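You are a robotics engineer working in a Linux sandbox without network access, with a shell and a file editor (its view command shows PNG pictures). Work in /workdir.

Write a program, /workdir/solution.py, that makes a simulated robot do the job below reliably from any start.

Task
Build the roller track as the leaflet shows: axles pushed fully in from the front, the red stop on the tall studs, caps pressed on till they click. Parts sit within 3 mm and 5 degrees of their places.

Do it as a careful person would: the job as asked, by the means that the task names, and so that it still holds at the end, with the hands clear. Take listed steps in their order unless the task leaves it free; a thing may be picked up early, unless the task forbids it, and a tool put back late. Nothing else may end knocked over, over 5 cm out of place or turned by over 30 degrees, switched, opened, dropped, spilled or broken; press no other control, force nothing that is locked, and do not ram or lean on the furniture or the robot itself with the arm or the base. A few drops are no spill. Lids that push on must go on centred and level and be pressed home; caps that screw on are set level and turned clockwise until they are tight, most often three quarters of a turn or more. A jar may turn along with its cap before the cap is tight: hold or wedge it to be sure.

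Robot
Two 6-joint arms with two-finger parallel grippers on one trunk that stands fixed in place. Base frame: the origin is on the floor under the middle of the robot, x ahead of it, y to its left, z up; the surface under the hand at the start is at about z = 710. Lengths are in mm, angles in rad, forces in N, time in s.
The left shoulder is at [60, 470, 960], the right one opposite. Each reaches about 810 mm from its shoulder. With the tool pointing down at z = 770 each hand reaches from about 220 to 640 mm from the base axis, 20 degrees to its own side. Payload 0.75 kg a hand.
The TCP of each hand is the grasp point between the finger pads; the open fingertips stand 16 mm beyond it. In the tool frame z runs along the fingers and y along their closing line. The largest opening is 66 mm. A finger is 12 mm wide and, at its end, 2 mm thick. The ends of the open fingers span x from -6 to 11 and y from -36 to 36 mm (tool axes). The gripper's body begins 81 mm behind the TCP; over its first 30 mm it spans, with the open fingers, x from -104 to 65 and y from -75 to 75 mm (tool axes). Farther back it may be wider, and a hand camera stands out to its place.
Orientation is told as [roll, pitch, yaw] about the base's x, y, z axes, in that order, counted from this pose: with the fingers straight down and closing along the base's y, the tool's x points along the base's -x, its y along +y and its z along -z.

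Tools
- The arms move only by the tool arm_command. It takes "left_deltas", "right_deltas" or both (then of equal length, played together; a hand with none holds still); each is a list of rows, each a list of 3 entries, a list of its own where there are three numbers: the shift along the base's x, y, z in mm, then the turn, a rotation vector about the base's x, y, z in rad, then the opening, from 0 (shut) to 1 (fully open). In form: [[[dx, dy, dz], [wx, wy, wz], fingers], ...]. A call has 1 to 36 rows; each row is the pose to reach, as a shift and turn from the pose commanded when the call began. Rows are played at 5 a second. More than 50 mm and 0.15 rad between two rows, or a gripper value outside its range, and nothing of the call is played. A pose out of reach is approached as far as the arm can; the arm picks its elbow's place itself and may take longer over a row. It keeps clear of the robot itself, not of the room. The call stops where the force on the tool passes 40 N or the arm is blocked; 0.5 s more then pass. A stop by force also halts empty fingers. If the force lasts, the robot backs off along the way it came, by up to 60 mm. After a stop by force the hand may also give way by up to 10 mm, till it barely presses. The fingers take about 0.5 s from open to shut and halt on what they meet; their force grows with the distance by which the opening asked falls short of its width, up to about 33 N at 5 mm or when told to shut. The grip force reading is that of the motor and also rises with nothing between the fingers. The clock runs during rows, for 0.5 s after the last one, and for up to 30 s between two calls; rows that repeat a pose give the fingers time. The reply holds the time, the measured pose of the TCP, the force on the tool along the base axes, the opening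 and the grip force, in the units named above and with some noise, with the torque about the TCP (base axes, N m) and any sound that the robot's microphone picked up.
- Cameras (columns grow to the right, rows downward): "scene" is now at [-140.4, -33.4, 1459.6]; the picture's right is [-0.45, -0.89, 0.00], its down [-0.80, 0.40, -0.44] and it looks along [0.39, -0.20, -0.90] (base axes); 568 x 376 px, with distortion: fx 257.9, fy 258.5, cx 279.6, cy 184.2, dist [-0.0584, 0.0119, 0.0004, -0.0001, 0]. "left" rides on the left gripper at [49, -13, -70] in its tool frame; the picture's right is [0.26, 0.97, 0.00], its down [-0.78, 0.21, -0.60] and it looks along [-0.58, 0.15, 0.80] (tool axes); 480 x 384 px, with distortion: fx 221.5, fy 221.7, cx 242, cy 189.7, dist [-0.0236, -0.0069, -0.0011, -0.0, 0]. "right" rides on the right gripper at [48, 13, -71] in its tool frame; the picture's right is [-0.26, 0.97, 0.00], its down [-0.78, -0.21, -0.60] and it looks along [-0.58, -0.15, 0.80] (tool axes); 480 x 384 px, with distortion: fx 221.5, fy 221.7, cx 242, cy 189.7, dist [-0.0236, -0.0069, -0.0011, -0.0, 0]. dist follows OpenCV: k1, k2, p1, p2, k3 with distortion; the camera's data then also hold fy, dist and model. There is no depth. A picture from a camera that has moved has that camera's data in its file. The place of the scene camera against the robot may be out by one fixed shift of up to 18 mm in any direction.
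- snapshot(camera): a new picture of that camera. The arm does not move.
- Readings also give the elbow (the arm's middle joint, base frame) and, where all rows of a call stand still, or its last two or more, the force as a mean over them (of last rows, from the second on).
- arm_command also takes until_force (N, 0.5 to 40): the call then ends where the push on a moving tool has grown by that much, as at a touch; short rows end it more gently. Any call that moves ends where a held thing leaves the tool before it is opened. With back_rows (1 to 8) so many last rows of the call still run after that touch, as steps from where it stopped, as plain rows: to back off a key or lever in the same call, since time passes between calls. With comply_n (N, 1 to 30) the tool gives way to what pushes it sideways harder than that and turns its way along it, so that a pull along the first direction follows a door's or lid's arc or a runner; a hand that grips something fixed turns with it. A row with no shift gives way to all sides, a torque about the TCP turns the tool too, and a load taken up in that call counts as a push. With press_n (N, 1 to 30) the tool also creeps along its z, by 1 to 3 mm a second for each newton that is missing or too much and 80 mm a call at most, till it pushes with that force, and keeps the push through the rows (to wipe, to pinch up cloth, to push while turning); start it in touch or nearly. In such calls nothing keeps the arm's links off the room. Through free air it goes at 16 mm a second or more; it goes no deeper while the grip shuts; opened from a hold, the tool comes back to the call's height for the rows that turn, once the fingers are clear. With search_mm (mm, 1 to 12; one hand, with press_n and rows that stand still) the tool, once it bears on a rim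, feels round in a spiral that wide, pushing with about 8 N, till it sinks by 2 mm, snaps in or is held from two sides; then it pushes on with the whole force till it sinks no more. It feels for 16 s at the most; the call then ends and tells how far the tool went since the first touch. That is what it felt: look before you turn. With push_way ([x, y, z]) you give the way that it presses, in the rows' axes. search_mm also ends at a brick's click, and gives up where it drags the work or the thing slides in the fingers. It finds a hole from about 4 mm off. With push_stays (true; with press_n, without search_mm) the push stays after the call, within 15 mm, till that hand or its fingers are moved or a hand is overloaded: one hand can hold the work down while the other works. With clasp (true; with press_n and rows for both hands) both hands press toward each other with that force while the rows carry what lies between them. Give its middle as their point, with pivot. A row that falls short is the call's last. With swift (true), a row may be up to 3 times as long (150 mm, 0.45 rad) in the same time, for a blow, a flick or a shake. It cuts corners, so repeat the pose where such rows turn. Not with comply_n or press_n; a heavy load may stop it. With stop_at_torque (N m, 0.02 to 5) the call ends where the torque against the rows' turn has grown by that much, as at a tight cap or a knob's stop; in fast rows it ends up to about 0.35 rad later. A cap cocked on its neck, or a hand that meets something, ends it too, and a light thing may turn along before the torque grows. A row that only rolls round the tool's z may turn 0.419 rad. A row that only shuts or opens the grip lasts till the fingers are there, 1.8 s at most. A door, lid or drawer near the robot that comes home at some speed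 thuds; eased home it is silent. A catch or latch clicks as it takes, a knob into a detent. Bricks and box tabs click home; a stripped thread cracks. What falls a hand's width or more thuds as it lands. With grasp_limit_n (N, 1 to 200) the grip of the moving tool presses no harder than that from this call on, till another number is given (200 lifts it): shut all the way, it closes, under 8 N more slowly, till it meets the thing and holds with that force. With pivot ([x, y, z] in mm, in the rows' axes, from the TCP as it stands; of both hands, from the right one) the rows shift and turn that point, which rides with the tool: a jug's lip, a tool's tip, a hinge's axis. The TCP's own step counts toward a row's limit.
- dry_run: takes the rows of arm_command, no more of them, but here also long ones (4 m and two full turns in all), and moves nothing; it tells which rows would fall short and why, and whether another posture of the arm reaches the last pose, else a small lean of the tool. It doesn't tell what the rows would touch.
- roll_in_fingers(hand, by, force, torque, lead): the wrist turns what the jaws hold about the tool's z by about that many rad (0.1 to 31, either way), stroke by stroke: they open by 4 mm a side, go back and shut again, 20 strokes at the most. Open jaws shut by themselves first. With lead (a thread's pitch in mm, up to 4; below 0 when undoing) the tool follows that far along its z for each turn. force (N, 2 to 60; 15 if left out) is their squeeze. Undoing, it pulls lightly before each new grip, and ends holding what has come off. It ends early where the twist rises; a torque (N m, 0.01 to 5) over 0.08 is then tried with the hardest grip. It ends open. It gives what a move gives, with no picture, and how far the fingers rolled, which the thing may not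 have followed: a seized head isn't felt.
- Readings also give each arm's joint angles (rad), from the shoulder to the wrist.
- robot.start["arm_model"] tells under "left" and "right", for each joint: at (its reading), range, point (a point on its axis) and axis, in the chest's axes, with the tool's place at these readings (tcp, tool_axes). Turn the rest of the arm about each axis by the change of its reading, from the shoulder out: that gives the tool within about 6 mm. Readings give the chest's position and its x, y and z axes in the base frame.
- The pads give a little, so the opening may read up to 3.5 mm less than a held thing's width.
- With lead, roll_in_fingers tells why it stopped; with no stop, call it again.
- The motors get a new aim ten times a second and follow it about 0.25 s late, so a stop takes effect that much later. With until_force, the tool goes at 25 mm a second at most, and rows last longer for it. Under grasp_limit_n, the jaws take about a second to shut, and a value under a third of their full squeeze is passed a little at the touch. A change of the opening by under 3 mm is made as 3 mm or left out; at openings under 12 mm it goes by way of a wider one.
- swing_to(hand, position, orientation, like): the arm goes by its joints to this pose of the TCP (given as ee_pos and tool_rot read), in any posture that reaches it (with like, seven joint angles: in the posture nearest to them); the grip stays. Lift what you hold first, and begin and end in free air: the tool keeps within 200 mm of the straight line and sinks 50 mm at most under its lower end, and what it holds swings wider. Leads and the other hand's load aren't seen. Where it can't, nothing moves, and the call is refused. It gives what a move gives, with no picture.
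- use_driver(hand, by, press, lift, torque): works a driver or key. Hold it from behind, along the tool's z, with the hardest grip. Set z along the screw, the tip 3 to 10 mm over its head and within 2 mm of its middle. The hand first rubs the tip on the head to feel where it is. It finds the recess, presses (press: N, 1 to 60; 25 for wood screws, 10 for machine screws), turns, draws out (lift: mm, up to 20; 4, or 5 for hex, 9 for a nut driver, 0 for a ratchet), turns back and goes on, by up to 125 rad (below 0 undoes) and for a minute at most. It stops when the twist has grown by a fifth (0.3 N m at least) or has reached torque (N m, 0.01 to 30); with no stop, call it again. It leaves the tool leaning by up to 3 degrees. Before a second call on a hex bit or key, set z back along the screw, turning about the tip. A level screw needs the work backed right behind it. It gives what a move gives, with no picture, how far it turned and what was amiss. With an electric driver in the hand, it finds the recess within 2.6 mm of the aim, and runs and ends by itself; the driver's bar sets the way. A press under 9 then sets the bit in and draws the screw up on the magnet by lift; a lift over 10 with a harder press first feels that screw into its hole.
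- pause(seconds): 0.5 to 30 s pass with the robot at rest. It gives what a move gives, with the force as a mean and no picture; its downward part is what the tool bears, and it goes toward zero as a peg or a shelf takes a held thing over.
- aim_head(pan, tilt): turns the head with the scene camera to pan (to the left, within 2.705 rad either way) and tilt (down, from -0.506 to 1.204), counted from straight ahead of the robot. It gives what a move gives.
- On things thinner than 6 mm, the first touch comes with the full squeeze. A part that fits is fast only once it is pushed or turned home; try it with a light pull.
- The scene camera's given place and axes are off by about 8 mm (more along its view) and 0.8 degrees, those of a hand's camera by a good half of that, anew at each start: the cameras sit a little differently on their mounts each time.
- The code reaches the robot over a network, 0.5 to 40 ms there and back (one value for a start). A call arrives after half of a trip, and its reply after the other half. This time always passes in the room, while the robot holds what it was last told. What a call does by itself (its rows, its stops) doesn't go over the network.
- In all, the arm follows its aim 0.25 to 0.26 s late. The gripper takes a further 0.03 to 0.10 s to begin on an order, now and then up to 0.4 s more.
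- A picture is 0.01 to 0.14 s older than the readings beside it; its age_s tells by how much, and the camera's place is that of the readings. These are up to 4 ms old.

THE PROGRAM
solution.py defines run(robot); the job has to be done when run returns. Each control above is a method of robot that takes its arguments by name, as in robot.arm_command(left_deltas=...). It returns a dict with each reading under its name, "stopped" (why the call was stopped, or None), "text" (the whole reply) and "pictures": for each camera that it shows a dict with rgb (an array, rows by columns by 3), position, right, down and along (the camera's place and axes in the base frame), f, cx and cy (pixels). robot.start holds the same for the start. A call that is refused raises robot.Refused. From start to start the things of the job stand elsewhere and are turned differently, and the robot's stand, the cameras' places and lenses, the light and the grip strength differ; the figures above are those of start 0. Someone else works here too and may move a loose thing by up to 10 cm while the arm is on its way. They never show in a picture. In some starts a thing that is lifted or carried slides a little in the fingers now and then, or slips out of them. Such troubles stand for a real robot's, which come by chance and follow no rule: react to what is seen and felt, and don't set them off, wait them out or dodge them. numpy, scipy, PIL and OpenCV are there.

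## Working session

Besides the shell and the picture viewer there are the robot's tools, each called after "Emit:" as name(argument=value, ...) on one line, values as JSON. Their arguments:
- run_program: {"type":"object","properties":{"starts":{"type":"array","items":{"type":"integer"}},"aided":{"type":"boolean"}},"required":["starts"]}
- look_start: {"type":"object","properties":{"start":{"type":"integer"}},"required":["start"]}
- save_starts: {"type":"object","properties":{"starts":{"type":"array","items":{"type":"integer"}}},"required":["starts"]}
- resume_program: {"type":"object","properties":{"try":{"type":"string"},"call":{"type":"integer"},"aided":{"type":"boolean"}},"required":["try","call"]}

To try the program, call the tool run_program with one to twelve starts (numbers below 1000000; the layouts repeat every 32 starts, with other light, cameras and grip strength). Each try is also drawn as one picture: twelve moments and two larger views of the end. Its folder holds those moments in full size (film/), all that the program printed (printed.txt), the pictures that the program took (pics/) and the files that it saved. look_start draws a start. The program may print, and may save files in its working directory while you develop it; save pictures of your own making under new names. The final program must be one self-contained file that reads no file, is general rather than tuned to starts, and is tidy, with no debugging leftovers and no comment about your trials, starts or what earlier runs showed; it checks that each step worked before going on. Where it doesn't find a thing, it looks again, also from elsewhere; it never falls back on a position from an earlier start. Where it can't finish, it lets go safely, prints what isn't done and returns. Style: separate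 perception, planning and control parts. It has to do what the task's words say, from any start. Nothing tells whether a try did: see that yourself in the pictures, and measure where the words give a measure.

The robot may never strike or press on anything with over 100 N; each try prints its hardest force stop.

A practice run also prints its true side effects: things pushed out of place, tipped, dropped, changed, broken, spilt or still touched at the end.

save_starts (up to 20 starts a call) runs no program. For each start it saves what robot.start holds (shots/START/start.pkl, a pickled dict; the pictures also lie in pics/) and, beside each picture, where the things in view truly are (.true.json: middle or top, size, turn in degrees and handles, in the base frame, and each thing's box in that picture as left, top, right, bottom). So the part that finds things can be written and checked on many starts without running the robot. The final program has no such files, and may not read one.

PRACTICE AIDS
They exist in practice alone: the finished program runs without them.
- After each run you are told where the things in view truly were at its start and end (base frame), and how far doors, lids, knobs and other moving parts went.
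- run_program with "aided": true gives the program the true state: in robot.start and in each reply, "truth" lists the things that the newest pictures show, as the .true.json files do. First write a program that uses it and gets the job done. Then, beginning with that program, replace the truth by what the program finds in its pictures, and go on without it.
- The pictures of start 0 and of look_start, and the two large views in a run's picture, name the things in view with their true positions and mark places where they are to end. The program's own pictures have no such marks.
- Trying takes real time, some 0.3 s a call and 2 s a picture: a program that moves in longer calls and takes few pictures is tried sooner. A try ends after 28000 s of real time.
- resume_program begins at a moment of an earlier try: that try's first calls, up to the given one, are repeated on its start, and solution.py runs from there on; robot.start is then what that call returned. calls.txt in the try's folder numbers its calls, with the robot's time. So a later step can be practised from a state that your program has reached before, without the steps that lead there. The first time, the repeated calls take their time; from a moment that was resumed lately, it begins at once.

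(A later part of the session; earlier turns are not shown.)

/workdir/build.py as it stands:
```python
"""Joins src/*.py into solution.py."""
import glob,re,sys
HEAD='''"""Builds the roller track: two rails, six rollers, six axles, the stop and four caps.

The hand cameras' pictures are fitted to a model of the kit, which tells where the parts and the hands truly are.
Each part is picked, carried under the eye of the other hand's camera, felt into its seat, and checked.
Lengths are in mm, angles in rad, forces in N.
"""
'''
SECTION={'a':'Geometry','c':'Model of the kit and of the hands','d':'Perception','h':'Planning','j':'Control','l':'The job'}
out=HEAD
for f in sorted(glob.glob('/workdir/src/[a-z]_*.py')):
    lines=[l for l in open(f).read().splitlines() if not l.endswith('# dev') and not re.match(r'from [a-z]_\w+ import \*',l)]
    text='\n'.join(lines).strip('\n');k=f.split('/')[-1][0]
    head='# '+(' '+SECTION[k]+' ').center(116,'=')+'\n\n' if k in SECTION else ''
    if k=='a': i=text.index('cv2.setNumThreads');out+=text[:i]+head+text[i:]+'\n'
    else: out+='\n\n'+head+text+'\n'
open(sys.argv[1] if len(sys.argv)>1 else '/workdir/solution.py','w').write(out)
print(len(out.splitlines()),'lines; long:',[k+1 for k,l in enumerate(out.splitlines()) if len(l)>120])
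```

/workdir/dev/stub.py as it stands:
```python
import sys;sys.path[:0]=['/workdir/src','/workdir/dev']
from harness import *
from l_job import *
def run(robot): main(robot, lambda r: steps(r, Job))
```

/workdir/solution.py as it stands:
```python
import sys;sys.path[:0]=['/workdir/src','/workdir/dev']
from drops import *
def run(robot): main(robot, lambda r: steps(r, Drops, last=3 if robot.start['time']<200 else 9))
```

```bash
cd /workdir && python3 build.py tmp/solution_058.py && cp dev/stub.py solution.py && rm -rf tmp/src_058 && cp -r src tmp/src_058 && wc tmp/solution_058.py && df -h /workdir | tail -1 && cat tmp/sum.sh
```

```text
2598 lines; long: []
  2598  16490 132515 tmp/solution_058.py
/dev/vda        252G   29G   53G  36% /
#!/bin/bash
for r in runs/$1_*; do echo "$r: snaps $(grep -c 'heard.*snap' $r/log.txt) thuds $(grep -c 'heard.*thud' $r/log.txt) blocked $(grep BLOCKED $r/log.txt | awk '{print $4 $5}' | sort | uniq -c | awk '{printf "%s:%s ",$2,$1}') final $(grep ' final ' $r/log.txt | awk '{printf "%s ",$4}')"; grep -E "DROPPED|TROUBLE|STOPPED|FAILED|hand over" $r/log.txt | cut -c1-110 | head -${2:-14}; done
```

Emit:
run_program(starts=[416,417,418,419,421,425,426,429,430,433,435,439])

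```text
start 416: the program ran to its end; ended at 1384 s after 1116 calls; force stops 0; side effects: none; picture: runs/058_start416/film.png
truly, at the start (base frame, mm): blue side rail middle [308.0, -255.0, 743.0], turned -90.0 degrees; blue side rail middle [356.0, -255.0, 743.0], turned -90.0 degrees; orange roller middle [339.0, 61.0, 737.0], turned -90.0 degrees; headed axle middle [354.0, -470.0, 734.0], turned -90.0 degrees; orange roller middle [339.0, 3.0, 737.0], turned -90.0 degrees; headed axle middle [354.0, -520.0, 734.0], turned -90.0 degrees; orange roller middle [338.0, -55.0, 737.0], turned -90.0 degrees; headed axle middle [354.0, -570.0, 734.0], turned -90.0 degrees; orange roller middle [451.0, 61.0, 737.0], turned -90.0 degrees; headed axle middle [506.0, -470.0, 734.0], turned -90.0 degrees; orange roller middle [451.0, 3.0, 737.0], turned -90.0 degrees; headed axle middle [506.0, -520.0, 734.0], turned -90.0 degrees; orange roller middle [450.0, -55.0, 737.0], turned -90.0 degrees; headed axle middle [506.0, -570.0, 734.0], turned -90.0 degrees; red end stop middle [571.0, -255.0, 733.0], turned -90.0 degrees; yellow stud cap middle [549.0, 65.0, 730.0], turned -90.0 degrees
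truly, at the end (base frame, mm): blue side rail middle [421.0, -255.0, 755.0], turned -90.0 degrees; blue side rail middle [517.0, -254.0, 755.0], turned -90.0 degrees; orange roller middle [470.0, -275.0, 763.0], turned -90.0 degrees; headed axle middle [465.0, -149.0, 764.0], turned -90.0 degrees; orange roller middle [470.0, -317.0, 763.0], turned -90.0 degrees; headed axle middle [465.0, -191.0, 764.0], turned -90.0 degrees; orange roller middle [470.0, -360.0, 763.0], turned -90.0 degrees; headed axle middle [465.0, -233.0, 764.0], turned -90.0 degrees; orange roller middle [470.0, -149.0, 763.0], turned -90.0 degrees; headed axle middle [464.0, -360.0, 764.0], turned -90.0 degrees; orange roller middle [470.0, -191.0, 763.0], turned -90.0 degrees; headed axle middle [465.0, -317.0, 764.0], turned -90.0 degrees; orange roller middle [470.0, -233.0, 763.0], turned -90.0 degrees; headed axle middle [465.0, -275.0, 764.0], turned -90.0 degrees; red end stop middle [468.0, -399.0, 787.0], turned 180.0 degrees; yellow stud cap middle [421.0, -112.0, 785.0], turned 70.0 degrees

start 417: the program ran to its end; ended at 1446 s after 1146 calls; force stops 0; side effects: none; picture: runs/058_start417/film.png
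truly, at the start (base frame, mm): blue side rail middle [259.0, -105.0, 743.0], turned -90.0 degrees; blue side rail middle [307.0, -105.0, 743.0], turned -90.0 degrees; orange roller middle [289.0, 211.0, 737.0], turned -90.0 degrees; headed axle middle [304.0, -319.0, 734.0], turned -90.0 degrees; orange roller middle [289.0, 153.0, 737.0], turned -90.0 degrees; headed axle middle [304.0, -369.0, 734.0], turned -90.0 degrees; orange roller middle [289.0, 95.0, 737.0], turned -90.0 degrees; headed axle middle [304.0, -419.0, 734.0], turned -90.0 degrees; orange roller middle [401.0, 211.0, 737.0], turned -90.0 degrees; headed axle middle [456.0, -319.0, 734.0], turned -90.0 degrees; orange roller middle [401.0, 153.0, 737.0], turned -90.0 degrees; headed axle middle [456.0, -369.0, 734.0], turned -90.0 degrees; orange roller middle [401.0, 95.0, 737.0], turned -90.0 degrees; headed axle middle [456.0, -419.0, 734.0], turned -90.0 degrees; red end stop middle [522.0, -105.0, 733.0], turned -90.0 degrees; yellow stud cap middle [499.0, 215.0, 730.0], turned -90.0 degrees
truly, at the end (base frame, mm): blue side rail middle [371.0, -104.0, 755.0], turned -90.0 degrees; blue side rail middle [467.0, -105.0, 755.0], turned -90.0 degrees; orange roller middle [420.0, -42.0, 763.0], turned -90.0 degrees; headed axle middle [415.0, 0.0, 764.0], turned -90.0 degrees; orange roller middle [420.0, -168.0, 763.0], turned -90.0 degrees; headed axle middle [415.0, -42.0, 764.0], turned -90.0 degrees; orange roller middle [420.0, -210.0, 763.0], turned -90.0 degrees; headed axle middle [415.0, -125.0, 764.0], turned -90.0 degrees; orange roller middle [420.0, -84.0, 763.0], turned -90.0 degrees; headed axle middle [415.0, -210.0, 764.0], turned -90.0 degrees; orange roller middle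 [420.0, -125.0, 763.0], turned -90.0 degrees; headed axle middle [415.0, -84.0, 764.0], turned -90.0 degrees; orange roller middle [420.0, 0.0, 763.0], turned -90.0 degrees; headed axle middle [415.0, -168.0, 764.0], turned -90.0 degrees; red end stop middle [419.0, -248.0, 787.0], turned 0.0 degrees; yellow stud cap middle [467.0, 38.0, 785.0], turned -34.0 degrees

start 418: the program ran to its end; ended at 1303 s after 1045 calls; force stops 0; side effects: none; picture: runs/058_start418/film.png
truly, at the start (base frame, mm): blue side rail middle [259.0, -255.0, 743.0], turned -90.0 degrees; blue side rail middle [307.0, -255.0, 743.0], turned -90.0 degrees; orange roller middle [289.0, 61.0, 737.0], turned -90.0 degrees; headed axle middle [304.0, -469.0, 734.0], turned -90.0 degrees; orange roller middle [289.0, 3.0, 737.0], turned -90.0 degrees; headed axle middle [304.0, -519.0, 734.0], turned -90.0 degrees; orange roller middle [289.0, -55.0, 737.0], turned -90.0 degrees; headed axle middle [304.0, -569.0, 734.0], turned -90.0 degrees; orange roller middle [401.0, 61.0, 737.0], turned -90.0 degrees; headed axle middle [456.0, -469.0, 734.0], turned -90.0 degrees; orange roller middle [401.0, 3.0, 737.0], turned -90.0 degrees; headed axle middle [456.0, -519.0, 734.0], turned -90.0 degrees; orange roller middle [401.0, -55.0, 737.0], turned -90.0 degrees; headed axle middle [456.0, -569.0, 734.0], turned -90.0 degrees; red end stop middle [522.0, -255.0, 733.0], turned -90.0 degrees; yellow stud cap middle [492.0, 81.0, 730.0], turned 31.0 degrees
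truly, at the end (base frame, mm): blue side rail middle [371.0, -254.0, 755.0], turned -90.0 degrees; blue side rail middle [467.0, -254.0, 755.0], turned -90.0 degrees; orange roller middle [420.0, -234.0, 763.0], turned -90.0 degrees; headed axle middle [415.0, -275.0, 764.0], turned -90.0 degrees; orange roller middle [420.0, -317.0, 763.0], turned -90.0 degrees; headed axle middle [415.0, -191.0, 764.0], turned -90.0 degrees; orange roller middle [420.0, -360.0, 763.0], turned -90.0 degrees; headed axle middle [415.0, -149.0, 764.0], turned -90.0 degrees; orange roller middle [420.0, -149.0, 763.0], turned -90.0 degrees; headed axle middle [415.0, -234.0, 764.0], turned -90.0 degrees; orange roller middle [420.0, -191.0, 763.0], turned -90.0 degrees; headed axle middle [415.0, -317.0, 764.0], turned -90.0 degrees; orange roller middle [420.0, -275.0, 763.0], turned -90.0 degrees; headed axle middle [415.0, -360.0, 764.0], turned -90.0 degrees; red end stop middle [418.0, -397.0, 787.0], turned 180.0 degrees; yellow stud cap middle [371.0, -112.0, 785.0], turned -27.0 degrees

start 419: the program ran to its end; ended at 1723 s after 1311 calls; force stops 0; side effects: none; picture: runs/058_start419/film.png
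truly, at the start (base frame, mm): blue side rail middle [358.0, -205.0, 743.0], turned -90.0 degrees; blue side rail middle [406.0, -205.0, 743.0], turned -90.0 degrees; orange roller middle [389.0, 111.0, 737.0], turned -90.0 degrees; headed axle middle [404.0, -420.0, 734.0], turned -90.0 degrees; orange roller middle [389.0, 53.0, 737.0], turned -90.0 degrees; headed axle middle [404.0, -470.0, 734.0], turned -90.0 degrees; orange roller middle [388.0, -5.0, 737.0], turned -90.0 degrees; headed axle middle [404.0, -520.0, 734.0], turned -90.0 degrees; orange roller middle [501.0, 111.0, 737.0], turned -90.0 degrees; headed axle middle [556.0, -420.0, 734.0], turned -90.0 degrees; orange roller middle [501.0, 53.0, 737.0], turned -90.0 degrees; headed axle middle [556.0, -470.0, 734.0], turned -90.0 degrees; orange roller middle [500.0, -5.0, 737.0], turned -90.0 degrees; headed axle middle [556.0, -520.0, 734.0], turned -90.0 degrees; red end stop middle [621.0, -205.0, 733.0], turned -90.0 degrees; yellow stud cap middle [599.0, 115.0, 730.0], turned -90.0 degrees
truly, at the end (base frame, mm): blue side rail middle [471.0, -205.0, 755.0], turned -90.0 degrees; blue side rail middle [567.0, -206.0, 755.0], turned -90.0 degrees; orange roller middle [520.0, -226.0, 763.0], turned -90.0 degrees; headed axle middle [515.0, -100.0, 764.0], turned -90.0 degrees; orange roller middle [520.0, -268.0, 763.0], turned -90.0 degrees; headed axle middle [514.0, -310.0, 764.0], turned -91.0 degrees; orange roller middle [520.0, -310.0, 763.0], turned -91.0 degrees; headed axle middle [515.0, -268.0, 764.0], turned -90.0 degrees; orange roller middle [520.0, -184.0, 763.0], turned -90.0 degrees; headed axle middle [515.0, -142.0, 764.0], turned -90.0 degrees; orange roller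 middle [520.0, -142.0, 763.0], turned -90.0 degrees; headed axle middle [515.0, -184.0, 764.0], turned -90.0 degrees; orange roller middle [520.0, -100.0, 763.0], turned -90.0 degrees; headed axle middle [515.0, -226.0, 764.0], turned -91.0 degrees; red end stop middle [519.0, -349.0, 787.0], turned 180.0 degrees; yellow stud cap middle [471.0, -348.0, 807.0], turned -150.0 degrees

start 421: the program ran to its end; ended at 1600 s after 1225 calls; force stops 0; side effects: none; picture: runs/058_start421/film.png
truly, at the start (base frame, mm): blue side rail middle [309.0, -105.0, 743.0], turned -90.0 degrees; blue side rail middle [357.0, -105.0, 743.0], turned -90.0 degrees; orange roller middle [339.0, 211.0, 737.0], turned -90.0 degrees; headed axle middle [354.0, -319.0, 734.0], turned -90.0 degrees; orange roller middle [339.0, 153.0, 737.0], turned -90.0 degrees; headed axle middle [354.0, -369.0, 734.0], turned -90.0 degrees; orange roller middle [339.0, 95.0, 737.0], turned -90.0 degrees; headed axle middle [354.0, -419.0, 734.0], turned -90.0 degrees; orange roller middle [451.0, 211.0, 737.0], turned -90.0 degrees; headed axle middle [506.0, -319.0, 734.0], turned -90.0 degrees; orange roller middle [451.0, 153.0, 737.0], turned -90.0 degrees; headed axle middle [506.0, -369.0, 734.0], turned -90.0 degrees; orange roller middle [451.0, 95.0, 737.0], turned -90.0 degrees; headed axle middle [506.0, -419.0, 734.0], turned -90.0 degrees; red end stop middle [562.0, -120.0, 733.0], turned 92.0 degrees; yellow stud cap middle [540.0, 203.0, 730.0], turned -17.0 degrees
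truly, at the end (base frame, mm): blue side rail middle [421.0, -105.0, 755.0], turned -90.0 degrees; blue side rail middle [517.0, -106.0, 755.0], turned -90.0 degrees; orange roller middle [470.0, -42.0, 763.0], turned -90.0 degrees; headed axle middle [465.0, -42.0, 764.0], turned -90.0 degrees; orange roller middle [470.0, -126.0, 763.0], turned -91.0 degrees; headed axle middle [464.0, -84.0, 764.0], turned -90.0 degrees; orange roller middle [469.0, -210.0, 763.0], turned -91.0 degrees; headed axle middle [465.0, 0.0, 764.0], turned -91.0 degrees; orange roller middle [470.0, -84.0, 763.0], turned -90.0 degrees; headed axle middle [464.0, -126.0, 764.0], turned -91.0 degrees; orange roller middle [469.0, -168.0, 763.0], turned -91.0 degrees; headed axle middle [464.0, -168.0, 764.0], turned -91.0 degrees; orange roller middle [470.0, 0.0, 763.0], turned -91.0 degrees; headed axle middle [464.0, -210.0, 764.0], turned -91.0 degrees; red end stop middle [469.0, -248.0, 787.0], turned 0.0 degrees; yellow stud cap middle [516.0, -248.0, 807.0], turned -107.0 degrees

start 425: the program ran to its end; ended at 1667 s after 1350 calls; force stops 0; side effects: none; picture: runs/058_start425/film.png
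truly, at the start (base frame, mm): blue side rail middle [358.0, -155.0, 743.0], turned -90.0 degrees; blue side rail middle [406.0, -155.0, 743.0], turned -90.0 degrees; orange roller middle [389.0, 161.0, 737.0], turned -90.0 degrees; headed axle middle [404.0, -370.0, 734.0], turned -90.0 degrees; orange roller middle [389.0, 103.0, 737.0], turned -90.0 degrees; headed axle middle [404.0, -420.0, 734.0], turned -90.0 degrees; orange roller middle [389.0, 45.0, 737.0], turned -90.0 degrees; headed axle middle [404.0, -470.0, 734.0], turned -90.0 degrees; orange roller middle [501.0, 161.0, 737.0], turned -90.0 degrees; headed axle middle [556.0, -370.0, 734.0], turned -90.0 degrees; orange roller middle [501.0, 103.0, 737.0], turned -90.0 degrees; headed axle middle [556.0, -420.0, 734.0], turned -90.0 degrees; orange roller middle [501.0, 45.0, 737.0], turned -90.0 degrees; headed axle middle [556.0, -470.0, 734.0], turned -90.0 degrees; red end stop middle [621.0, -155.0, 733.0], turned -90.0 degrees; yellow stud cap middle [599.0, 165.0, 730.0], turned -90.0 degrees
truly, at the end (base frame, mm): blue side rail middle [471.0, -154.0, 755.0], turned -90.0 degrees; blue side rail middle [567.0, -154.0, 755.0], turned -90.0 degrees; orange roller middle [520.0, -175.0, 763.0], turned -90.0 degrees; headed axle middle [515.0, -49.0, 764.0], turned -90.0 degrees; orange roller middle [520.0, -217.0, 763.0], turned -90.0 degrees; headed axle middle [515.0, -133.0, 764.0], turned -90.0 degrees; orange roller middle [520.0, -259.0, 763.0], turned -90.0 degrees; headed axle middle [515.0, -259.0, 764.0], turned -90.0 degrees; orange roller middle [520.0, -133.0, 763.0], turned -90.0 degrees; headed axle middle [515.0, -91.0, 764.0], turned -90.0 degrees; orange roller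 middle [520.0, -91.0, 763.0], turned -90.0 degrees; headed axle middle [515.0, -175.0, 764.0], turned -90.0 degrees; orange roller middle [520.0, -49.0, 763.0], turned -90.0 degrees; headed axle middle [515.0, -217.0, 764.0], turned -90.0 degrees; red end stop middle [518.0, -298.0, 787.0], turned 180.0 degrees; yellow stud cap middle [567.0, -298.0, 807.0], turned -167.0 degrees

start 426: the program ran to its end; ended at 1423 s after 1148 calls; force stops 0; side effects: none; picture: runs/058_start426/film.png
truly, at the start (base frame, mm): blue side rail middle [309.0, -55.0, 743.0], turned -90.0 degrees; blue side rail middle [357.0, -55.0, 743.0], turned -90.0 degrees; orange roller middle [339.0, 261.0, 737.0], turned -90.0 degrees; headed axle middle [354.0, -269.0, 734.0], turned -90.0 degrees; orange roller middle [339.0, 203.0, 737.0], turned -90.0 degrees; headed axle middle [354.0, -319.0, 734.0], turned -90.0 degrees; orange roller middle [339.0, 145.0, 737.0], turned -90.0 degrees; headed axle middle [354.0, -369.0, 734.0], turned -90.0 degrees; orange roller middle [451.0, 261.0, 737.0], turned -90.0 degrees; headed axle middle [506.0, -269.0, 734.0], turned -90.0 degrees; orange roller middle [451.0, 203.0, 737.0], turned -90.0 degrees; headed axle middle [506.0, -319.0, 734.0], turned -90.0 degrees; orange roller middle [451.0, 145.0, 737.0], turned -90.0 degrees; headed axle middle [506.0, -369.0, 734.0], turned -90.0 degrees; red end stop middle [572.0, -55.0, 733.0], turned -90.0 degrees; packing carton front flap middle [620.0, 415.0, 870.0], turned to 6.0 degrees (shut -90.0, open 60.0)
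truly, at the end (base frame, mm): blue side rail middle [517.0, -55.0, 755.0], turned -90.0 degrees; blue side rail middle [421.0, -54.0, 755.0], turned -90.0 degrees; orange roller middle [470.0, 8.0, 763.0], turned -90.0 degrees; headed axle middle [464.0, 8.0, 764.0], turned -91.0 degrees; orange roller middle [470.0, -34.0, 763.0], turned -90.0 degrees; headed axle middle [464.0, -34.0, 764.0], turned -91.0 degrees; orange roller middle [470.0, -76.0, 763.0], turned -91.0 degrees; headed axle middle [464.0, 50.0, 764.0], turned -90.0 degrees; orange roller middle [470.0, -160.0, 763.0], turned -90.0 degrees; headed axle middle [464.0, -76.0, 764.0], turned -91.0 degrees; orange roller middle [470.0, -118.0, 763.0], turned -90.0 degrees; headed axle middle [464.0, -118.0, 764.0], turned -90.0 degrees; orange roller middle [470.0, 50.0, 763.0], turned -90.0 degrees; headed axle middle [464.0, -160.0, 764.0], turned -91.0 degrees; red end stop middle [469.0, -198.0, 787.0], turned 180.0 degrees; yellow stud cap middle [420.0, -198.0, 807.0], turned -156.0 degrees
truly, parts that move: packing carton front flap turns from -90 (shut) to 60 (open) degrees: 6 at the start, 6 to 6 on the way, 6 at the end

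start 429: the program ran to its end; ended at 1492 s after 1227 calls; force stops 0; side effects: none; picture: runs/058_start429/film.png
truly, at the start (base frame, mm): blue side rail middle [358.0, -205.0, 743.0], turned -90.0 degrees; blue side rail middle [406.0, -205.0, 743.0], turned -90.0 degrees; orange roller middle [389.0, 111.0, 737.0], turned -90.0 degrees; headed axle middle [404.0, -420.0, 734.0], turned -90.0 degrees; orange roller middle [389.0, 53.0, 737.0], turned -90.0 degrees; headed axle middle [404.0, -470.0, 734.0], turned -90.0 degrees; orange roller middle [388.0, -5.0, 737.0], turned -90.0 degrees; headed axle middle [404.0, -520.0, 734.0], turned -90.0 degrees; orange roller middle [501.0, 111.0, 737.0], turned -90.0 degrees; headed axle middle [556.0, -420.0, 734.0], turned -90.0 degrees; orange roller middle [501.0, 53.0, 737.0], turned -90.0 degrees; headed axle middle [556.0, -470.0, 734.0], turned -90.0 degrees; orange roller middle [500.0, -5.0, 737.0], turned -90.0 degrees; headed axle middle [556.0, -520.0, 734.0], turned -90.0 degrees; red end stop middle [621.0, -205.0, 733.0], turned -90.0 degrees; yellow stud cap middle [599.0, 115.0, 730.0], turned -90.0 degrees
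truly, at the end (base frame, mm): blue side rail middle [567.0, -205.0, 755.0], turned -90.0 degrees; blue side rail middle [471.0, -205.0, 755.0], turned -90.0 degrees; orange roller middle [520.0, -226.0, 763.0], turned -90.0 degrees; orange roller middle [520.0, -268.0, 763.0], turned -90.0 degrees; headed axle middle [514.0, -268.0, 764.0], turned -90.0 degrees; orange roller middle [520.0, -309.0, 763.0], turned -90.0 degrees; headed axle middle [514.0, -226.0, 764.0], turned -90.0 degrees; orange roller middle [520.0, -184.0, 763.0], turned -90.0 degrees; headed axle middle [514.0, -184.0, 764.0], turned -90.0 degrees; orange roller middle [520.0, -142.0, 763.0], turned -90.0 degrees; headed axle middle [514.0, -142.0, 764.0], turned -90.0 degrees; orange roller middle [520.0, -99.0, 763.0], turned -90.0 degrees; red end stop middle [518.0, -349.0, 787.0], turned 180.0 degrees; yellow stud cap middle [470.0, -348.0, 807.0], turned -123.0 degrees; yellow stud cap middle [567.0, -62.0, 785.0], turned -70.0 degrees; yellow stud cap middle [471.0, -62.0, 785.0], turned -35.0 degrees

start 430: the program ran to its end; ended at 1341 s after 1090 calls; force stops 0; side effects: none; picture: runs/058_start430/film.png
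truly, at the start (base frame, mm): blue side rail middle [258.0, -205.0, 743.0], turned -90.0 degrees; blue side rail middle [318.0, -229.0, 743.0], turned 94.0 degrees; orange roller middle [289.0, 111.0, 737.0], turned -90.0 degrees; headed axle middle [304.0, -420.0, 734.0], turned -90.0 degrees; orange roller middle [289.0, 53.0, 737.0], turned -90.0 degrees; headed axle middle [304.0, -470.0, 734.0], turned -90.0 degrees; orange roller middle [288.0, -5.0, 737.0], turned -90.0 degrees; headed axle middle [304.0, -520.0, 734.0], turned -90.0 degrees; orange roller middle [401.0, 111.0, 737.0], turned -90.0 degrees; headed axle middle [456.0, -420.0, 734.0], turned -90.0 degrees; orange roller middle [401.0, 53.0, 737.0], turned -90.0 degrees; headed axle middle [456.0, -470.0, 734.0], turned -90.0 degrees; orange roller middle [400.0, -5.0, 737.0], turned -90.0 degrees; headed axle middle [456.0, -520.0, 734.0], turned -90.0 degrees; red end stop middle [521.0, -205.0, 733.0], turned -90.0 degrees; yellow stud cap middle [499.0, 115.0, 730.0], turned -90.0 degrees
truly, at the end (base frame, mm): blue side rail middle [371.0, -204.0, 755.0], turned -90.0 degrees; blue side rail middle [467.0, -204.0, 755.0], turned 90.0 degrees; orange roller middle [420.0, -183.0, 763.0], turned -90.0 degrees; headed axle middle [414.0, -268.0, 764.0], turned -90.0 degrees; orange roller middle [419.0, -268.0, 763.0], turned -90.0 degrees; headed axle middle [415.0, -141.0, 764.0], turned -90.0 degrees; orange roller middle [419.0, -309.0, 763.0], turned -90.0 degrees; headed axle middle [415.0, -99.0, 764.0], turned -90.0 degrees; orange roller middle [420.0, -99.0, 763.0], turned -90.0 degrees; headed axle middle [415.0, -183.0, 764.0], turned -90.0 degrees; orange roller middle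 [420.0, -141.0, 763.0], turned -90.0 degrees; headed axle middle [415.0, -225.0, 764.0], turned -90.0 degrees; orange roller middle [420.0, -225.0, 763.0], turned -90.0 degrees; headed axle middle [414.0, -309.0, 764.0], turned -90.0 degrees; red end stop middle [418.0, -349.0, 787.0], turned 180.0 degrees; yellow stud cap middle [467.0, -62.0, 785.0], turned -75.0 degrees

start 433: the program ran to its end; ended at 1499 s after 1181 calls; force stops 0; side effects: none; picture: runs/058_start433/film.png
truly, at the start (base frame, mm): blue side rail middle [258.0, -155.0, 743.0], turned -90.0 degrees; blue side rail middle [306.0, -155.0, 743.0], turned -90.0 degrees; orange roller middle [289.0, 161.0, 737.0], turned -90.0 degrees; headed axle middle [304.0, -370.0, 734.0], turned -90.0 degrees; orange roller middle [289.0, 103.0, 737.0], turned -90.0 degrees; headed axle middle [304.0, -420.0, 734.0], turned -90.0 degrees; orange roller middle [289.0, 45.0, 737.0], turned -90.0 degrees; headed axle middle [304.0, -470.0, 734.0], turned -90.0 degrees; orange roller middle [401.0, 161.0, 737.0], turned -90.0 degrees; headed axle middle [456.0, -370.0, 734.0], turned -90.0 degrees; orange roller middle [401.0, 103.0, 737.0], turned -90.0 degrees; headed axle middle [456.0, -420.0, 734.0], turned -90.0 degrees; orange roller middle [401.0, 45.0, 737.0], turned -90.0 degrees; headed axle middle [456.0, -470.0, 734.0], turned -90.0 degrees; red end stop middle [521.0, -155.0, 733.0], turned -90.0 degrees; yellow stud cap middle [483.0, 154.0, 730.0], turned 116.0 degrees
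truly, at the end (base frame, mm): blue side rail middle [371.0, -155.0, 755.0], turned -90.0 degrees; blue side rail middle [467.0, -155.0, 755.0], turned -90.0 degrees; orange roller middle [420.0, -50.0, 763.0], turned -90.0 degrees; headed axle middle [415.0, -92.0, 764.0], turned -90.0 degrees; orange roller middle [420.0, -218.0, 763.0], turned -90.0 degrees; headed axle middle [415.0, -134.0, 764.0], turned -90.0 degrees; orange roller middle [420.0, -260.0, 763.0], turned -90.0 degrees; headed axle middle [415.0, -176.0, 764.0], turned -90.0 degrees; orange roller middle [420.0, -92.0, 763.0], turned -90.0 degrees; headed axle middle [415.0, -50.0, 764.0], turned -90.0 degrees; orange roller middle [420.0, -133.0, 763.0], turned -90.0 degrees; headed axle middle [415.0, -260.0, 764.0], turned -90.0 degrees; orange roller middle [420.0, -176.0, 763.0], turned -90.0 degrees; headed axle middle [415.0, -218.0, 764.0], turned -90.0 degrees; red end stop middle [419.0, -299.0, 787.0], turned 180.0 degrees; yellow stud cap middle [467.0, -298.0, 807.0], turned 48.0 degrees

start 435: the program ran to its end; ended at 1576 s after 1207 calls; force stops 0; side effects: none; picture: runs/058_start435/film.png
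truly, at the start (base frame, mm): blue side rail middle [358.0, -105.0, 743.0], turned -90.0 degrees; blue side rail middle [317.0, -22.0, 743.0], turned 91.0 degrees; orange roller middle [389.0, 211.0, 737.0], turned -90.0 degrees; headed axle middle [404.0, -320.0, 734.0], turned -90.0 degrees; orange roller middle [389.0, 153.0, 737.0], turned -90.0 degrees; headed axle middle [404.0, -370.0, 734.0], turned -90.0 degrees; orange roller middle [389.0, 95.0, 737.0], turned -90.0 degrees; headed axle middle [404.0, -420.0, 734.0], turned -90.0 degrees; orange roller middle [501.0, 211.0, 737.0], turned -90.0 degrees; headed axle middle [556.0, -320.0, 734.0], turned -90.0 degrees; orange roller middle [501.0, 153.0, 737.0], turned -90.0 degrees; headed axle middle [556.0, -370.0, 734.0], turned -90.0 degrees; orange roller middle [501.0, 95.0, 737.0], turned -90.0 degrees; headed axle middle [556.0, -420.0, 734.0], turned -90.0 degrees; red end stop middle [621.0, -105.0, 733.0], turned -90.0 degrees; yellow stud cap middle [581.0, 230.0, 730.0], turned 175.0 degrees
truly, at the end (base frame, mm): blue side rail middle [471.0, -105.0, 755.0], turned -90.0 degrees; blue side rail middle [567.0, -105.0, 755.0], turned 90.0 degrees; orange roller middle [520.0, -126.0, 763.0], turned -90.0 degrees; headed axle middle [515.0, -1.0, 764.0], turned -90.0 degrees; orange roller middle [520.0, -42.0, 763.0], turned -90.0 degrees; headed axle middle [514.0, -84.0, 764.0], turned -90.0 degrees; orange roller middle [520.0, -210.0, 763.0], turned -90.0 degrees; headed axle middle [515.0, -42.0, 764.0], turned -90.0 degrees; orange roller middle [520.0, -84.0, 763.0], turned -90.0 degrees; headed axle middle [514.0, -126.0, 764.0], turned -90.0 degrees; orange roller middle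 [520.0, -169.0, 763.0], turned -90.0 degrees; headed axle middle [514.0, -169.0, 764.0], turned -90.0 degrees; orange roller middle [520.0, -1.0, 763.0], turned -90.0 degrees; headed axle middle [514.0, -210.0, 764.0], turned -90.0 degrees; red end stop middle [518.0, -249.0, 787.0], turned 180.0 degrees; yellow stud cap middle [566.0, -248.0, 807.0], turned 104.0 degrees

start 439: the program ran to its end; ended at 1605 s after 1239 calls; force stops 0; side effects: none; picture: runs/058_start439/film.png
truly, at the start (base frame, mm): blue side rail middle [259.0, -155.0, 743.0], turned -90.0 degrees; blue side rail middle [307.0, -155.0, 743.0], turned -90.0 degrees; orange roller middle [289.0, 161.0, 737.0], turned -90.0 degrees; headed axle middle [304.0, -369.0, 734.0], turned -90.0 degrees; orange roller middle [289.0, 103.0, 737.0], turned -90.0 degrees; headed axle middle [304.0, -419.0, 734.0], turned -90.0 degrees; orange roller middle [289.0, 45.0, 737.0], turned -90.0 degrees; headed axle middle [304.0, -469.0, 734.0], turned -90.0 degrees; orange roller middle [401.0, 161.0, 737.0], turned -90.0 degrees; headed axle middle [456.0, -369.0, 734.0], turned -90.0 degrees; orange roller middle [401.0, 103.0, 737.0], turned -90.0 degrees; headed axle middle [456.0, -419.0, 734.0], turned -90.0 degrees; orange roller middle [401.0, 45.0, 737.0], turned -90.0 degrees; headed axle middle [456.0, -469.0, 734.0], turned -90.0 degrees; red end stop middle [522.0, -155.0, 733.0], turned -90.0 degrees; yellow stud cap middle [499.0, 165.0, 730.0], turned -90.0 degrees
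truly, at the end (base frame, mm): blue side rail middle [371.0, -154.0, 755.0], turned -90.0 degrees; blue side rail middle [468.0, -155.0, 755.0], turned -90.0 degrees; orange roller middle [420.0, -50.0, 763.0], turned -90.0 degrees; headed axle middle [415.0, -50.0, 764.0], turned -91.0 degrees; orange roller middle [420.0, -218.0, 763.0], turned -90.0 degrees; headed axle middle [415.0, -92.0, 764.0], turned -91.0 degrees; orange roller middle [420.0, -260.0, 763.0], turned -91.0 degrees; headed axle middle [415.0, -176.0, 764.0], turned -90.0 degrees; orange roller middle [420.0, -134.0, 763.0], turned -91.0 degrees; headed axle middle [415.0, -260.0, 764.0], turned -91.0 degrees; orange roller middle [420.0, -92.0, 763.0], turned -90.0 degrees; headed axle middle [415.0, -134.0, 764.0], turned -91.0 degrees; orange roller middle [420.0, -176.0, 763.0], turned -90.0 degrees; headed axle middle [415.0, -218.0, 764.0], turned -90.0 degrees; red end stop middle [419.0, -298.0, 787.0], turned 180.0 degrees; yellow stud cap middle [467.0, -298.0, 807.0], turned 110.0 degrees
```

```bash
cd /workdir; bash tmp/sum.sh 058; grep -h "end cpu" runs/058_*/log.txt | awk '{print $5, $7}' | tr '\n' ' '
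```

```text
runs/058_start416: snaps 4 thuds 0 blocked axle104:2 rail52.2:1 roller28.3:1  final 0.5 -0.2 0.1 0.2 0.1 -0.1 
1054 1280.1 TROUBLE 0 the cap is no longer where it was
runs/058_start417: snaps 4 thuds 0 blocked  final 0.5 0.2 0.3 0.2 -0.7 0.0 
runs/058_start418: snaps 4 thuds 0 blocked axle8:1  final -3.0 0.2 -0.1 0.0 -0.0 -2.0 
runs/058_start419: snaps 4 thuds 0 blocked axle104:1 cap6.2:4 rail52.2:1 roller28.3:1  final -0.5 -4.2 -0.1 -0.1 -0.0 -0.4 
1077 1402.2 TROUBLE 0 the cap is no longer where it was
runs/058_start421: snaps 4 thuds 0 blocked cap6.2:1 rail74.2:2  final 0.2 0.4 0.1 0.3 0.4 -0.5 
runs/058_start425: snaps 4 thuds 0 blocked cap6.2:2 rail74.2:8  final -0.4 -0.6 -0.5 -0.2 -0.3 -0.4 
 100  133.2 TROUBLE 0 the rail would not go in
 153  182.9 TROUBLE 1 the rail would not go in
runs/058_start426: snaps 4 thuds 0 blocked  final -1.2 -3.4 0.3 0.4 0.4 0.4 
runs/058_start429: snaps 4 thuds 0 blocked axle104:1 roller28.3:1  final -0.2 -0.4 -0.3 -1.8 -2.1 -0.1 
runs/058_start430: snaps 4 thuds 0 blocked axle104:1 axle8:2 axle89:2  final 1.0 1.1 -2.5 -2.3 -3.6 0.2 
runs/058_start433: snaps 4 thuds 0 blocked axle8:6 roller28.3:1  final 0.4 -0.2 0.2 -2.8 -2.2 0.1 
runs/058_start435: snaps 4 thuds 0 blocked cap6.2:1 roller28.3:1  final -1.4 0.0 -0.1 -0.1 -2.5 -0.7 
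runs/058_start439: snaps 4 thuds 0 blocked axle104:4 axle8:4 roller28.3:1 stop32.2:1  final -2.9 0.2 0.1 0.4 0.4 0.5 
 456  555.2 TROUBLE 0 the axle would not go in
1014 1298.5 TROUBLE 0 the cap is no longer where it was
222 259580 252 260444 200 256272 300 278796 294 265364 292 261696 247 261200 262 279576 210 274496 251 267064 297 273356 256 255344 
```

View /workdir/runs/058_start429/film.png

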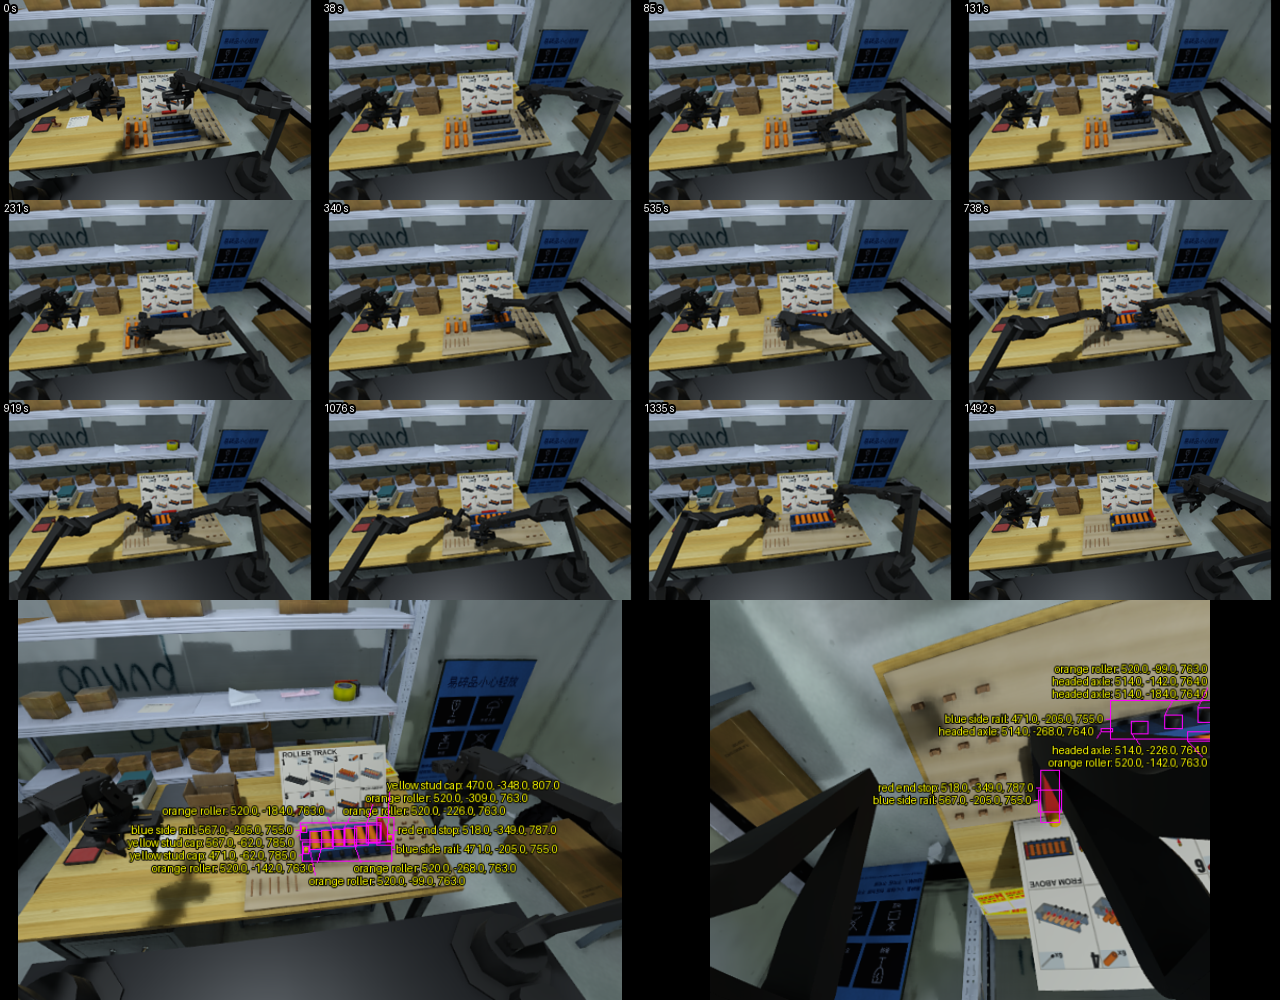

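```bash
cd /workdir && grep -v "seek\|TEXT" runs/058_start425/log.txt | awk '$1>=44 && $1<=112' | cut -c1-190 | head -90
```

```text
  44   83.8 look 0.40s kit 1773/0.88 l [ 1.7  0.2  1.6 -0.   0.2 -0.2] r [ 1.2  0.9  0.1 -0.2 -0.1  0.1] rail [ 1.6  1.2 -1.4 -2.3  0.3  1.2] 310/0.72
  45   85.2   move r 2 miss [-1.1 -0.8 -1.5 -0.1  0.1 -0.1] q [-0.1 -2.5  9.3 -0.4 -4.5 -0.9] F [11.1, 4.2, -3.5] w 13.8
  47   85.2 look 0.27s kit 1694/0.91 l [-0.2 -0.1 -0.3  0.1  0.  -0. ] r [ 0.2  0.4 -0.  -0.  -0.  -0. ] rail [ 1.   0.  -0.5 -0.1 -0.   0.1] 309/0.83
  47   85.2 keys [-1.6 -1.8 -1.3 -1.  -1.8 -1.6]
  48   86.2   move r 1 miss [-0.8 -1.4 -3.4 -0.4 -0.1  0.2] q [-0.   0.9  8.3 -4.5 -5.9 -5.7] F [-5.9, -3.3, -2.0] w 13.8
  50   86.2 look 0.30s kit 1713/0.91 l [-0.1 -0.  -0.2  0.   0.  -0. ] r [ 0.5  0.2  0.8  0.  -0.1  0. ] rail [ 0.5  0.  -0.4 -0.  -0.1 -0.1] 311/0.83
  50   86.2 keys [ 0.6 -2.  -2.  -1.1 -2.  -3.2]
  51   87.3   move r 1 miss [ 0.3 -0.6 -2.4 -0.2  0.2 -0. ] q [-0.6  6.2 -4.7 -2.6  2.6  1.8] F [-10.3, -4.0, -2.5] w 13.8
  53   87.3 look 0.27s kit 1702/0.91 l [-0.1  0.1 -0.   0.1  0.   0. ] r [-0.7 -0.3 -0.9 -0.   0.1 -0. ] rail [ 0.4 -0.1  0.1 -0.1  0.2  0.1] 305/0.83
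  53   87.3 keys [-0.8 -1.5 -2.7 -0.4 -1.5 -4.6]
  54   88.3   move r 1 miss [-0.9 -0.5 -1.8 -0.   0.4 -0.1] q [-0.6  1.7  2.7  1.5  1.   1.6] F [9.7, 4.6, -4.3] w 13.8
  56   88.3 look 0.26s kit 1697/0.91 l [-0.  -0.1 -0.3  0.   0.  -0. ] r [ 0.7  0.4  0.7 -0.  -0.   0. ] rail [ 0.2  0.  -0.2  0.   0.1 -0.1] 306/0.84
  56   88.3 keys [-0.6 -0.4 -0.6 -0.3 -0.4 -1.4]
  57   96.4   move r 36 miss [-1.7  0.2 -2.3 -0.3  0.5  0.1] q [ 2.   4.3 -1.9 -3.4  6.1  4.9] F [-6.7, -2.0, -0.5] w 13.8
  59   96.4 look 0.24s kit 1667/0.91 l [ 0.3  0.2  0.6 -0.1 -0.1  0. ] r [-0.1 -0.4 -0.1  0.   0.  -0. ] rail [-0.6 -0.   0.6  0.2  3.4 -0.2] 316/0.82
  59   96.4 keys [ -1.8  -0.5   6.5  -2.4  -1.1 -12. ]
  59   96.4 BLOCKED rail 74.2 0 [6.7 2.1 0.5]
  60   97.8   move r 3 miss [ 0.7 -1.4 -1.3 -0.1  0.2 -0. ] q [-2.9  4.3 -4.  -0.4  3.9 -0.8] F [10.6, 5.3, -3.6] w 13.8
  62   97.8 look 0.25s kit 1696/0.91 l [ 0.1 -0.   0.1 -0.   0.  -0. ] r [ 0.3  0.4  0.4 -0.1  0.   0. ] rail [ 0.8 -0.  -0.5  0.1  0.2  0. ] 308/0.81
  62   97.8 keys [ 0.6 -2.2 -0.2  0.8 -2.2 -1.7]
  63   98.8   move r 1 miss [ 0.1 -0.8  1.4  0.1 -0.  -0.1] q [-1.6 -3.6  2.5  1.3  0.5 -0.9] F [2.7, 0.1, 0.3] w 13.8
  65   98.8 look 0.24s kit 1697/0.91 l [-0.1  0.1 -0.4  0.1  0.   0. ] r [-0.2  0.  -0.5 -0.1 -0.   0. ] rail [ 0.1 -0.  -0.1  0.  -0.   0. ] 312/0.80
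  65   98.8 keys [-0.1 -0.9  0.8  0.  -0.9  0.9]
  66  106.9   move r 36 miss [-0.9  0.  -0.6 -0.1  0.2 -0.1] q [ 0.6 -0.4  2.4 -0.   0.9  3. ] F [-3.3, -0.9, 0.4] w 13.8
  68  106.9 look 0.25s kit 1663/0.90 l [ 0.1 -0.4  0.3 -0.1 -0.1 -0. ] r [-0.4  0.1 -0.2  0.   0.1 -0. ] rail [ 0.5  0.  -0.1 -0.   2.9 -0.1] 313/0.83
  68  106.9 keys [-1.5 -1.3  6.4 -1.6 -1.7 -8.4]
  68  106.9 BLOCKED rail 74.2 1 [ 3.3  1.  -0.4]
  69  108.3   move r 3 miss [ 1.1  0.4 -1.4 -0.3 -0.2  0. ] q [ 1.9  5.2 -6.8 -6.8 -1.9  3.5] F [7.9, 3.6, -4.8] w 13.8
  71  108.3 look 0.26s kit 1697/0.90 l [-0.1 -0.1 -0.1  0.  -0.   0. ] r [ 0.4  0.3  0.3  0.   0.  -0.1] rail [-0.   0.  -0.1  0.   0.1  0.1] 302/0.79
  71  108.3 keys [ 1.2  0.4 -0.1  1.9  0.4 -2. ]
  72  109.4   move r 1 miss [-0.2  0.7  0.7 -0.2  0.   0. ] q [ 2.5  0.2 -4.4 -6.1  3.2  7. ] F [9.6, 4.1, -4.1] w 13.8
  74  109.4 look 0.29s kit 1704/0.89 l [ 0.1  0.  -0.2 -0.   0.  -0. ] r [ 0.4 -0.4  0.5  0.  -0.1  0. ] rail [-0.  0. -0.  0. -0. -0.] 309/0.80
  74  109.4 keys [0.3 0.1 1.7 0.2 0.1 0.7]
  75  117.5   move r 36 miss [-2.4  0.6 -1.6 -0.   0.6  0. ] q [1.5 1.6 2.6 2.1 5.1 3.9] F [-1.5, 0.0, 1.3] w 13.8
  77  117.5 look 0.29s kit 1613/0.90 l [-0.3  0.1 -0.8  0.1  0.1  0. ] r [ 0.1 -0.  -0.5 -0.  -0.  -0.1] rail [-0.4  0.   0.6  0.   3.5  0. ] 308/0.82
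  77  117.5 keys [ -2.8   0.2   6.5  -2.6  -0.3 -11.3]
  77  117.5 BLOCKED rail 74.2 2 [ 1.5  0.  -1.3]
  78  119.0   move r 3 miss [-0.5 -1.6 -1.  -0.3  0.1  0.2] q [-1.3  0.3  0.7 -5.6  3.8 -1. ] F [8.1, 4.5, -4.6] w 13.8
  80  119.0 look 0.32s kit 1657/0.90 l [ 0.1 -0.   0.7 -0.1 -0.1 -0. ] r [-0.5  0.4  0.1  0.  -0.   0. ] rail [ 0.9 -0.  -0.4  0.   0.8 -0. ] 304/0.79
  80  119.0 keys [-0.6 -2.5  1.5 -1.9 -2.6 -3.9]
  81  120.1   move r 1 miss [-1.3 -0.3 -1.5  0.1  0.1  0.3] q [ -0.8  -0.3   6.8   4.8  -0.9 -10.2] F [2.3, 1.3, 0.4] w 13.8
  83  120.1 look 0.25s kit 1656/0.89 l [ 0.   0.1 -0.1 -0.   0.  -0. ] r [ 0.6 -0.4  0.7 -0.1 -0.1 -0. ] rail [-0.   0.  -0.1 -0.  -0.1 -0. ] 304/0.80
  83  120.1 keys [-0.1 -0.8 -1.  -1.6 -0.8 -0.4]
  84  121.1   move r 1 miss [-0.7 -0.3 -1.7 -0.1  0.3 -0.1] q [ 0.2  1.8  1.6 -1.   0.2  3.4] F [-8.8, -3.5, -0.9] w 13.8
  86  121.1 look 0.31s kit 1661/0.91 l [-0.  -0.1  0.   0.   0.   0. ] r [-0.4  0.2 -0.5  0.   0.  -0. ] rail [ 0.1 -0.   0.1  0.   0.1  0. ] 302/0.81
  86  121.1 keys [-1.7 -0.2 -1.9 -0.9 -0.2 -2.8]
  87  122.2   move r 1 miss [-0.6  0.7  1.8 -0.  -0.1  0. ] q [ 2.  -4.9  3.  -1.4 -1.1  1.7] F [1.7, 0.7, -4.8] w 13.8
  89  122.2 look 0.30s kit 1674/0.90 l [-0.1 -0.   0.1  0.   0.   0. ] r [ 0.2  0.1 -0.6  0.1  0.  -0. ] rail [ 0.1 -0.   0.1  0.   0.1  0.1] 304/0.80
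  89  122.2 keys [-0.4  0.8  1.3 -0.3  0.8  0.8]
  90  130.3   move r 36 miss [-1.8  0.8 -1.3  0.1  0.5 -0.1] q [1.4 0.5 4.4 3.8 0.7 3.1] F [-4.7, -1.8, 0.8] w 13.8
  92  130.3 look 0.25s kit 1674/0.90 l [ 0.  -0.1  0.3 -0.1 -0.  -0. ] r [ 0.5 -0.3  0.8 -0.1 -0.1  0. ] rail [ 0.3  0.  -0.2 -0.   2.8 -0. ] 304/0.84
  92  130.3 keys [-1.7 -0.6  6.4 -1.4 -1.  -7.3]
  92  130.3 BLOCKED rail 74.2 3 [ 4.7  1.9 -0.8]
  94  130.3 look 0.41s kit 1677/0.90 l [-0.  0.  0. -0. -0. -0.] r [ 0.   0.  -0.1 -0.  -0.  -0. ] rail [-0.  -0.   0.1  0.   0.1 -0. ] 300/0.85
  94  130.3 keys [-1.2 -2.3 74.3 -0.8 -2.6 59.9]
  95  132.2   move r 2 miss [ 2.   0.2  0.6 -0.1 -0.2  0.1] q [ -0.3   4.7 -11.7  -4.1   2.8   2.5] F [8.0, 4.0, -4.9] w 13.8
  97  132.2 look 0.29s kit 1686/0.90 l [-0.  -0.  -0.1  0.   0.   0. ] r [-0.8  0.4 -0.4  0.   0.2  0. ] rail [0.  0.  0.  0.  0.1 0. ] 293/0.74
  97  132.2 keys [ 1.2  0.5  0.6  0.9  0.5 -0.4]
  98  133.2   move r 1 miss [ 1.2  0.8 -0.1  0.2 -0.  -0.3] q [ 0.3  3.4 -4.7  2.8 -2.6  3.5] F [6.3, 2.7, -5.3] w 13.8
 100  133.2 look 0.26s kit 1659/0.90 l [-0.   0.  -0.1  0.   0.   0. ] r [ 0.3 -0.1  0.4  0.  -0.   0. ] rail [ 0.  0. -0. -0. -0. -0.] 286/0.77
 100  133.2 keys [ 1.   0.8 -0.3  2.3  0.8  0.9]
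 100  133.2 TROUBLE 0 the rail would not go in
 100  133.2 approach 7.6
 101  134.5   move r 1 miss [ 1.4  0.2  1.   0.1 -0.1 -0.1] q [-0.4  1.6 -5.9 -0.3  0.5  2.2] F [8.9, 2.1, -4.6] w 13.8
 103  134.5 look 0.37s kit 1675/0.89 l [-0.   0.1 -0.2  0.1  0.   0. ] r [-0.3 -0.4 -0.3 -0.1  0.   0. ] rail [ 0.1 -0.  -0.   0.   0.   0. ] 293/0.75
 104  136.8   move r 2 miss [-0.9 -0.2 -0.2  0.1  0.1  0. ] q [-0.6 -1.2  4.   3.2  0.8 -2.8] F [1.8, 0.3, 0.3] w 13.8
 106  136.8 look 0.28s kit 1679/0.90 l [ 0.  -0.1 -0.1  0.   0.   0. ] r [ 0.5 -0.2 -0.2 -0.1 -0.1 -0. ] rail [-0.1  0.  -0.  -0.  -0.1 -0. ] 291/0.78
 106  136.8 keys [-0.3 -0.3 -0.6 -0.5 -0.3 -0.1]
 107  137.8   move r 1 miss [ 0.1 -0.2 -0.1  0.1 -0.   0. ] q [-1.   0.1  1.1  2.9 -0.3 -3.6] F [1.8, 0.9, -0.9] w 13.8
 109  137.8 look 0.25s kit 1707/0.91 l [-0.  -0.1 -0.1  0.  -0.   0. ] r [-0.3 -0.2 -0.3  0.   0.1 -0. ] rail [ 0.  -0.   0.   0.   0.1  0. ] 295/0.80
 109  137.8 keys [-0.4 -0.3 -0.7 -0.1 -0.3 -0.2]
 110  145.9   move r 36 miss [-1.3  0.1 -0.2  0.1  0.5 -0.2] q [ 0.1 -0.6  2.5  1.8  3.5  5.6] F [-4.2, -1.6, 0.0] w 13.8
 112  145.9 look 0.29s kit 1678/0.89 l [-0.  -0.   0.4 -0.1 -0.1 -0. ] r [ 0.2  0.4  0.3  0.  -0.1  0.1] rail [ 0.3  0.   0.1 -0.1  2.7 -0.1] 292/0.83
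 112  145.9 keys [-1.3 -0.4  6.4 -1.4 -0.7 -6.7]
 112  145.9 BLOCKED rail 74.2 0 [4.2 1.7 0. ]
```

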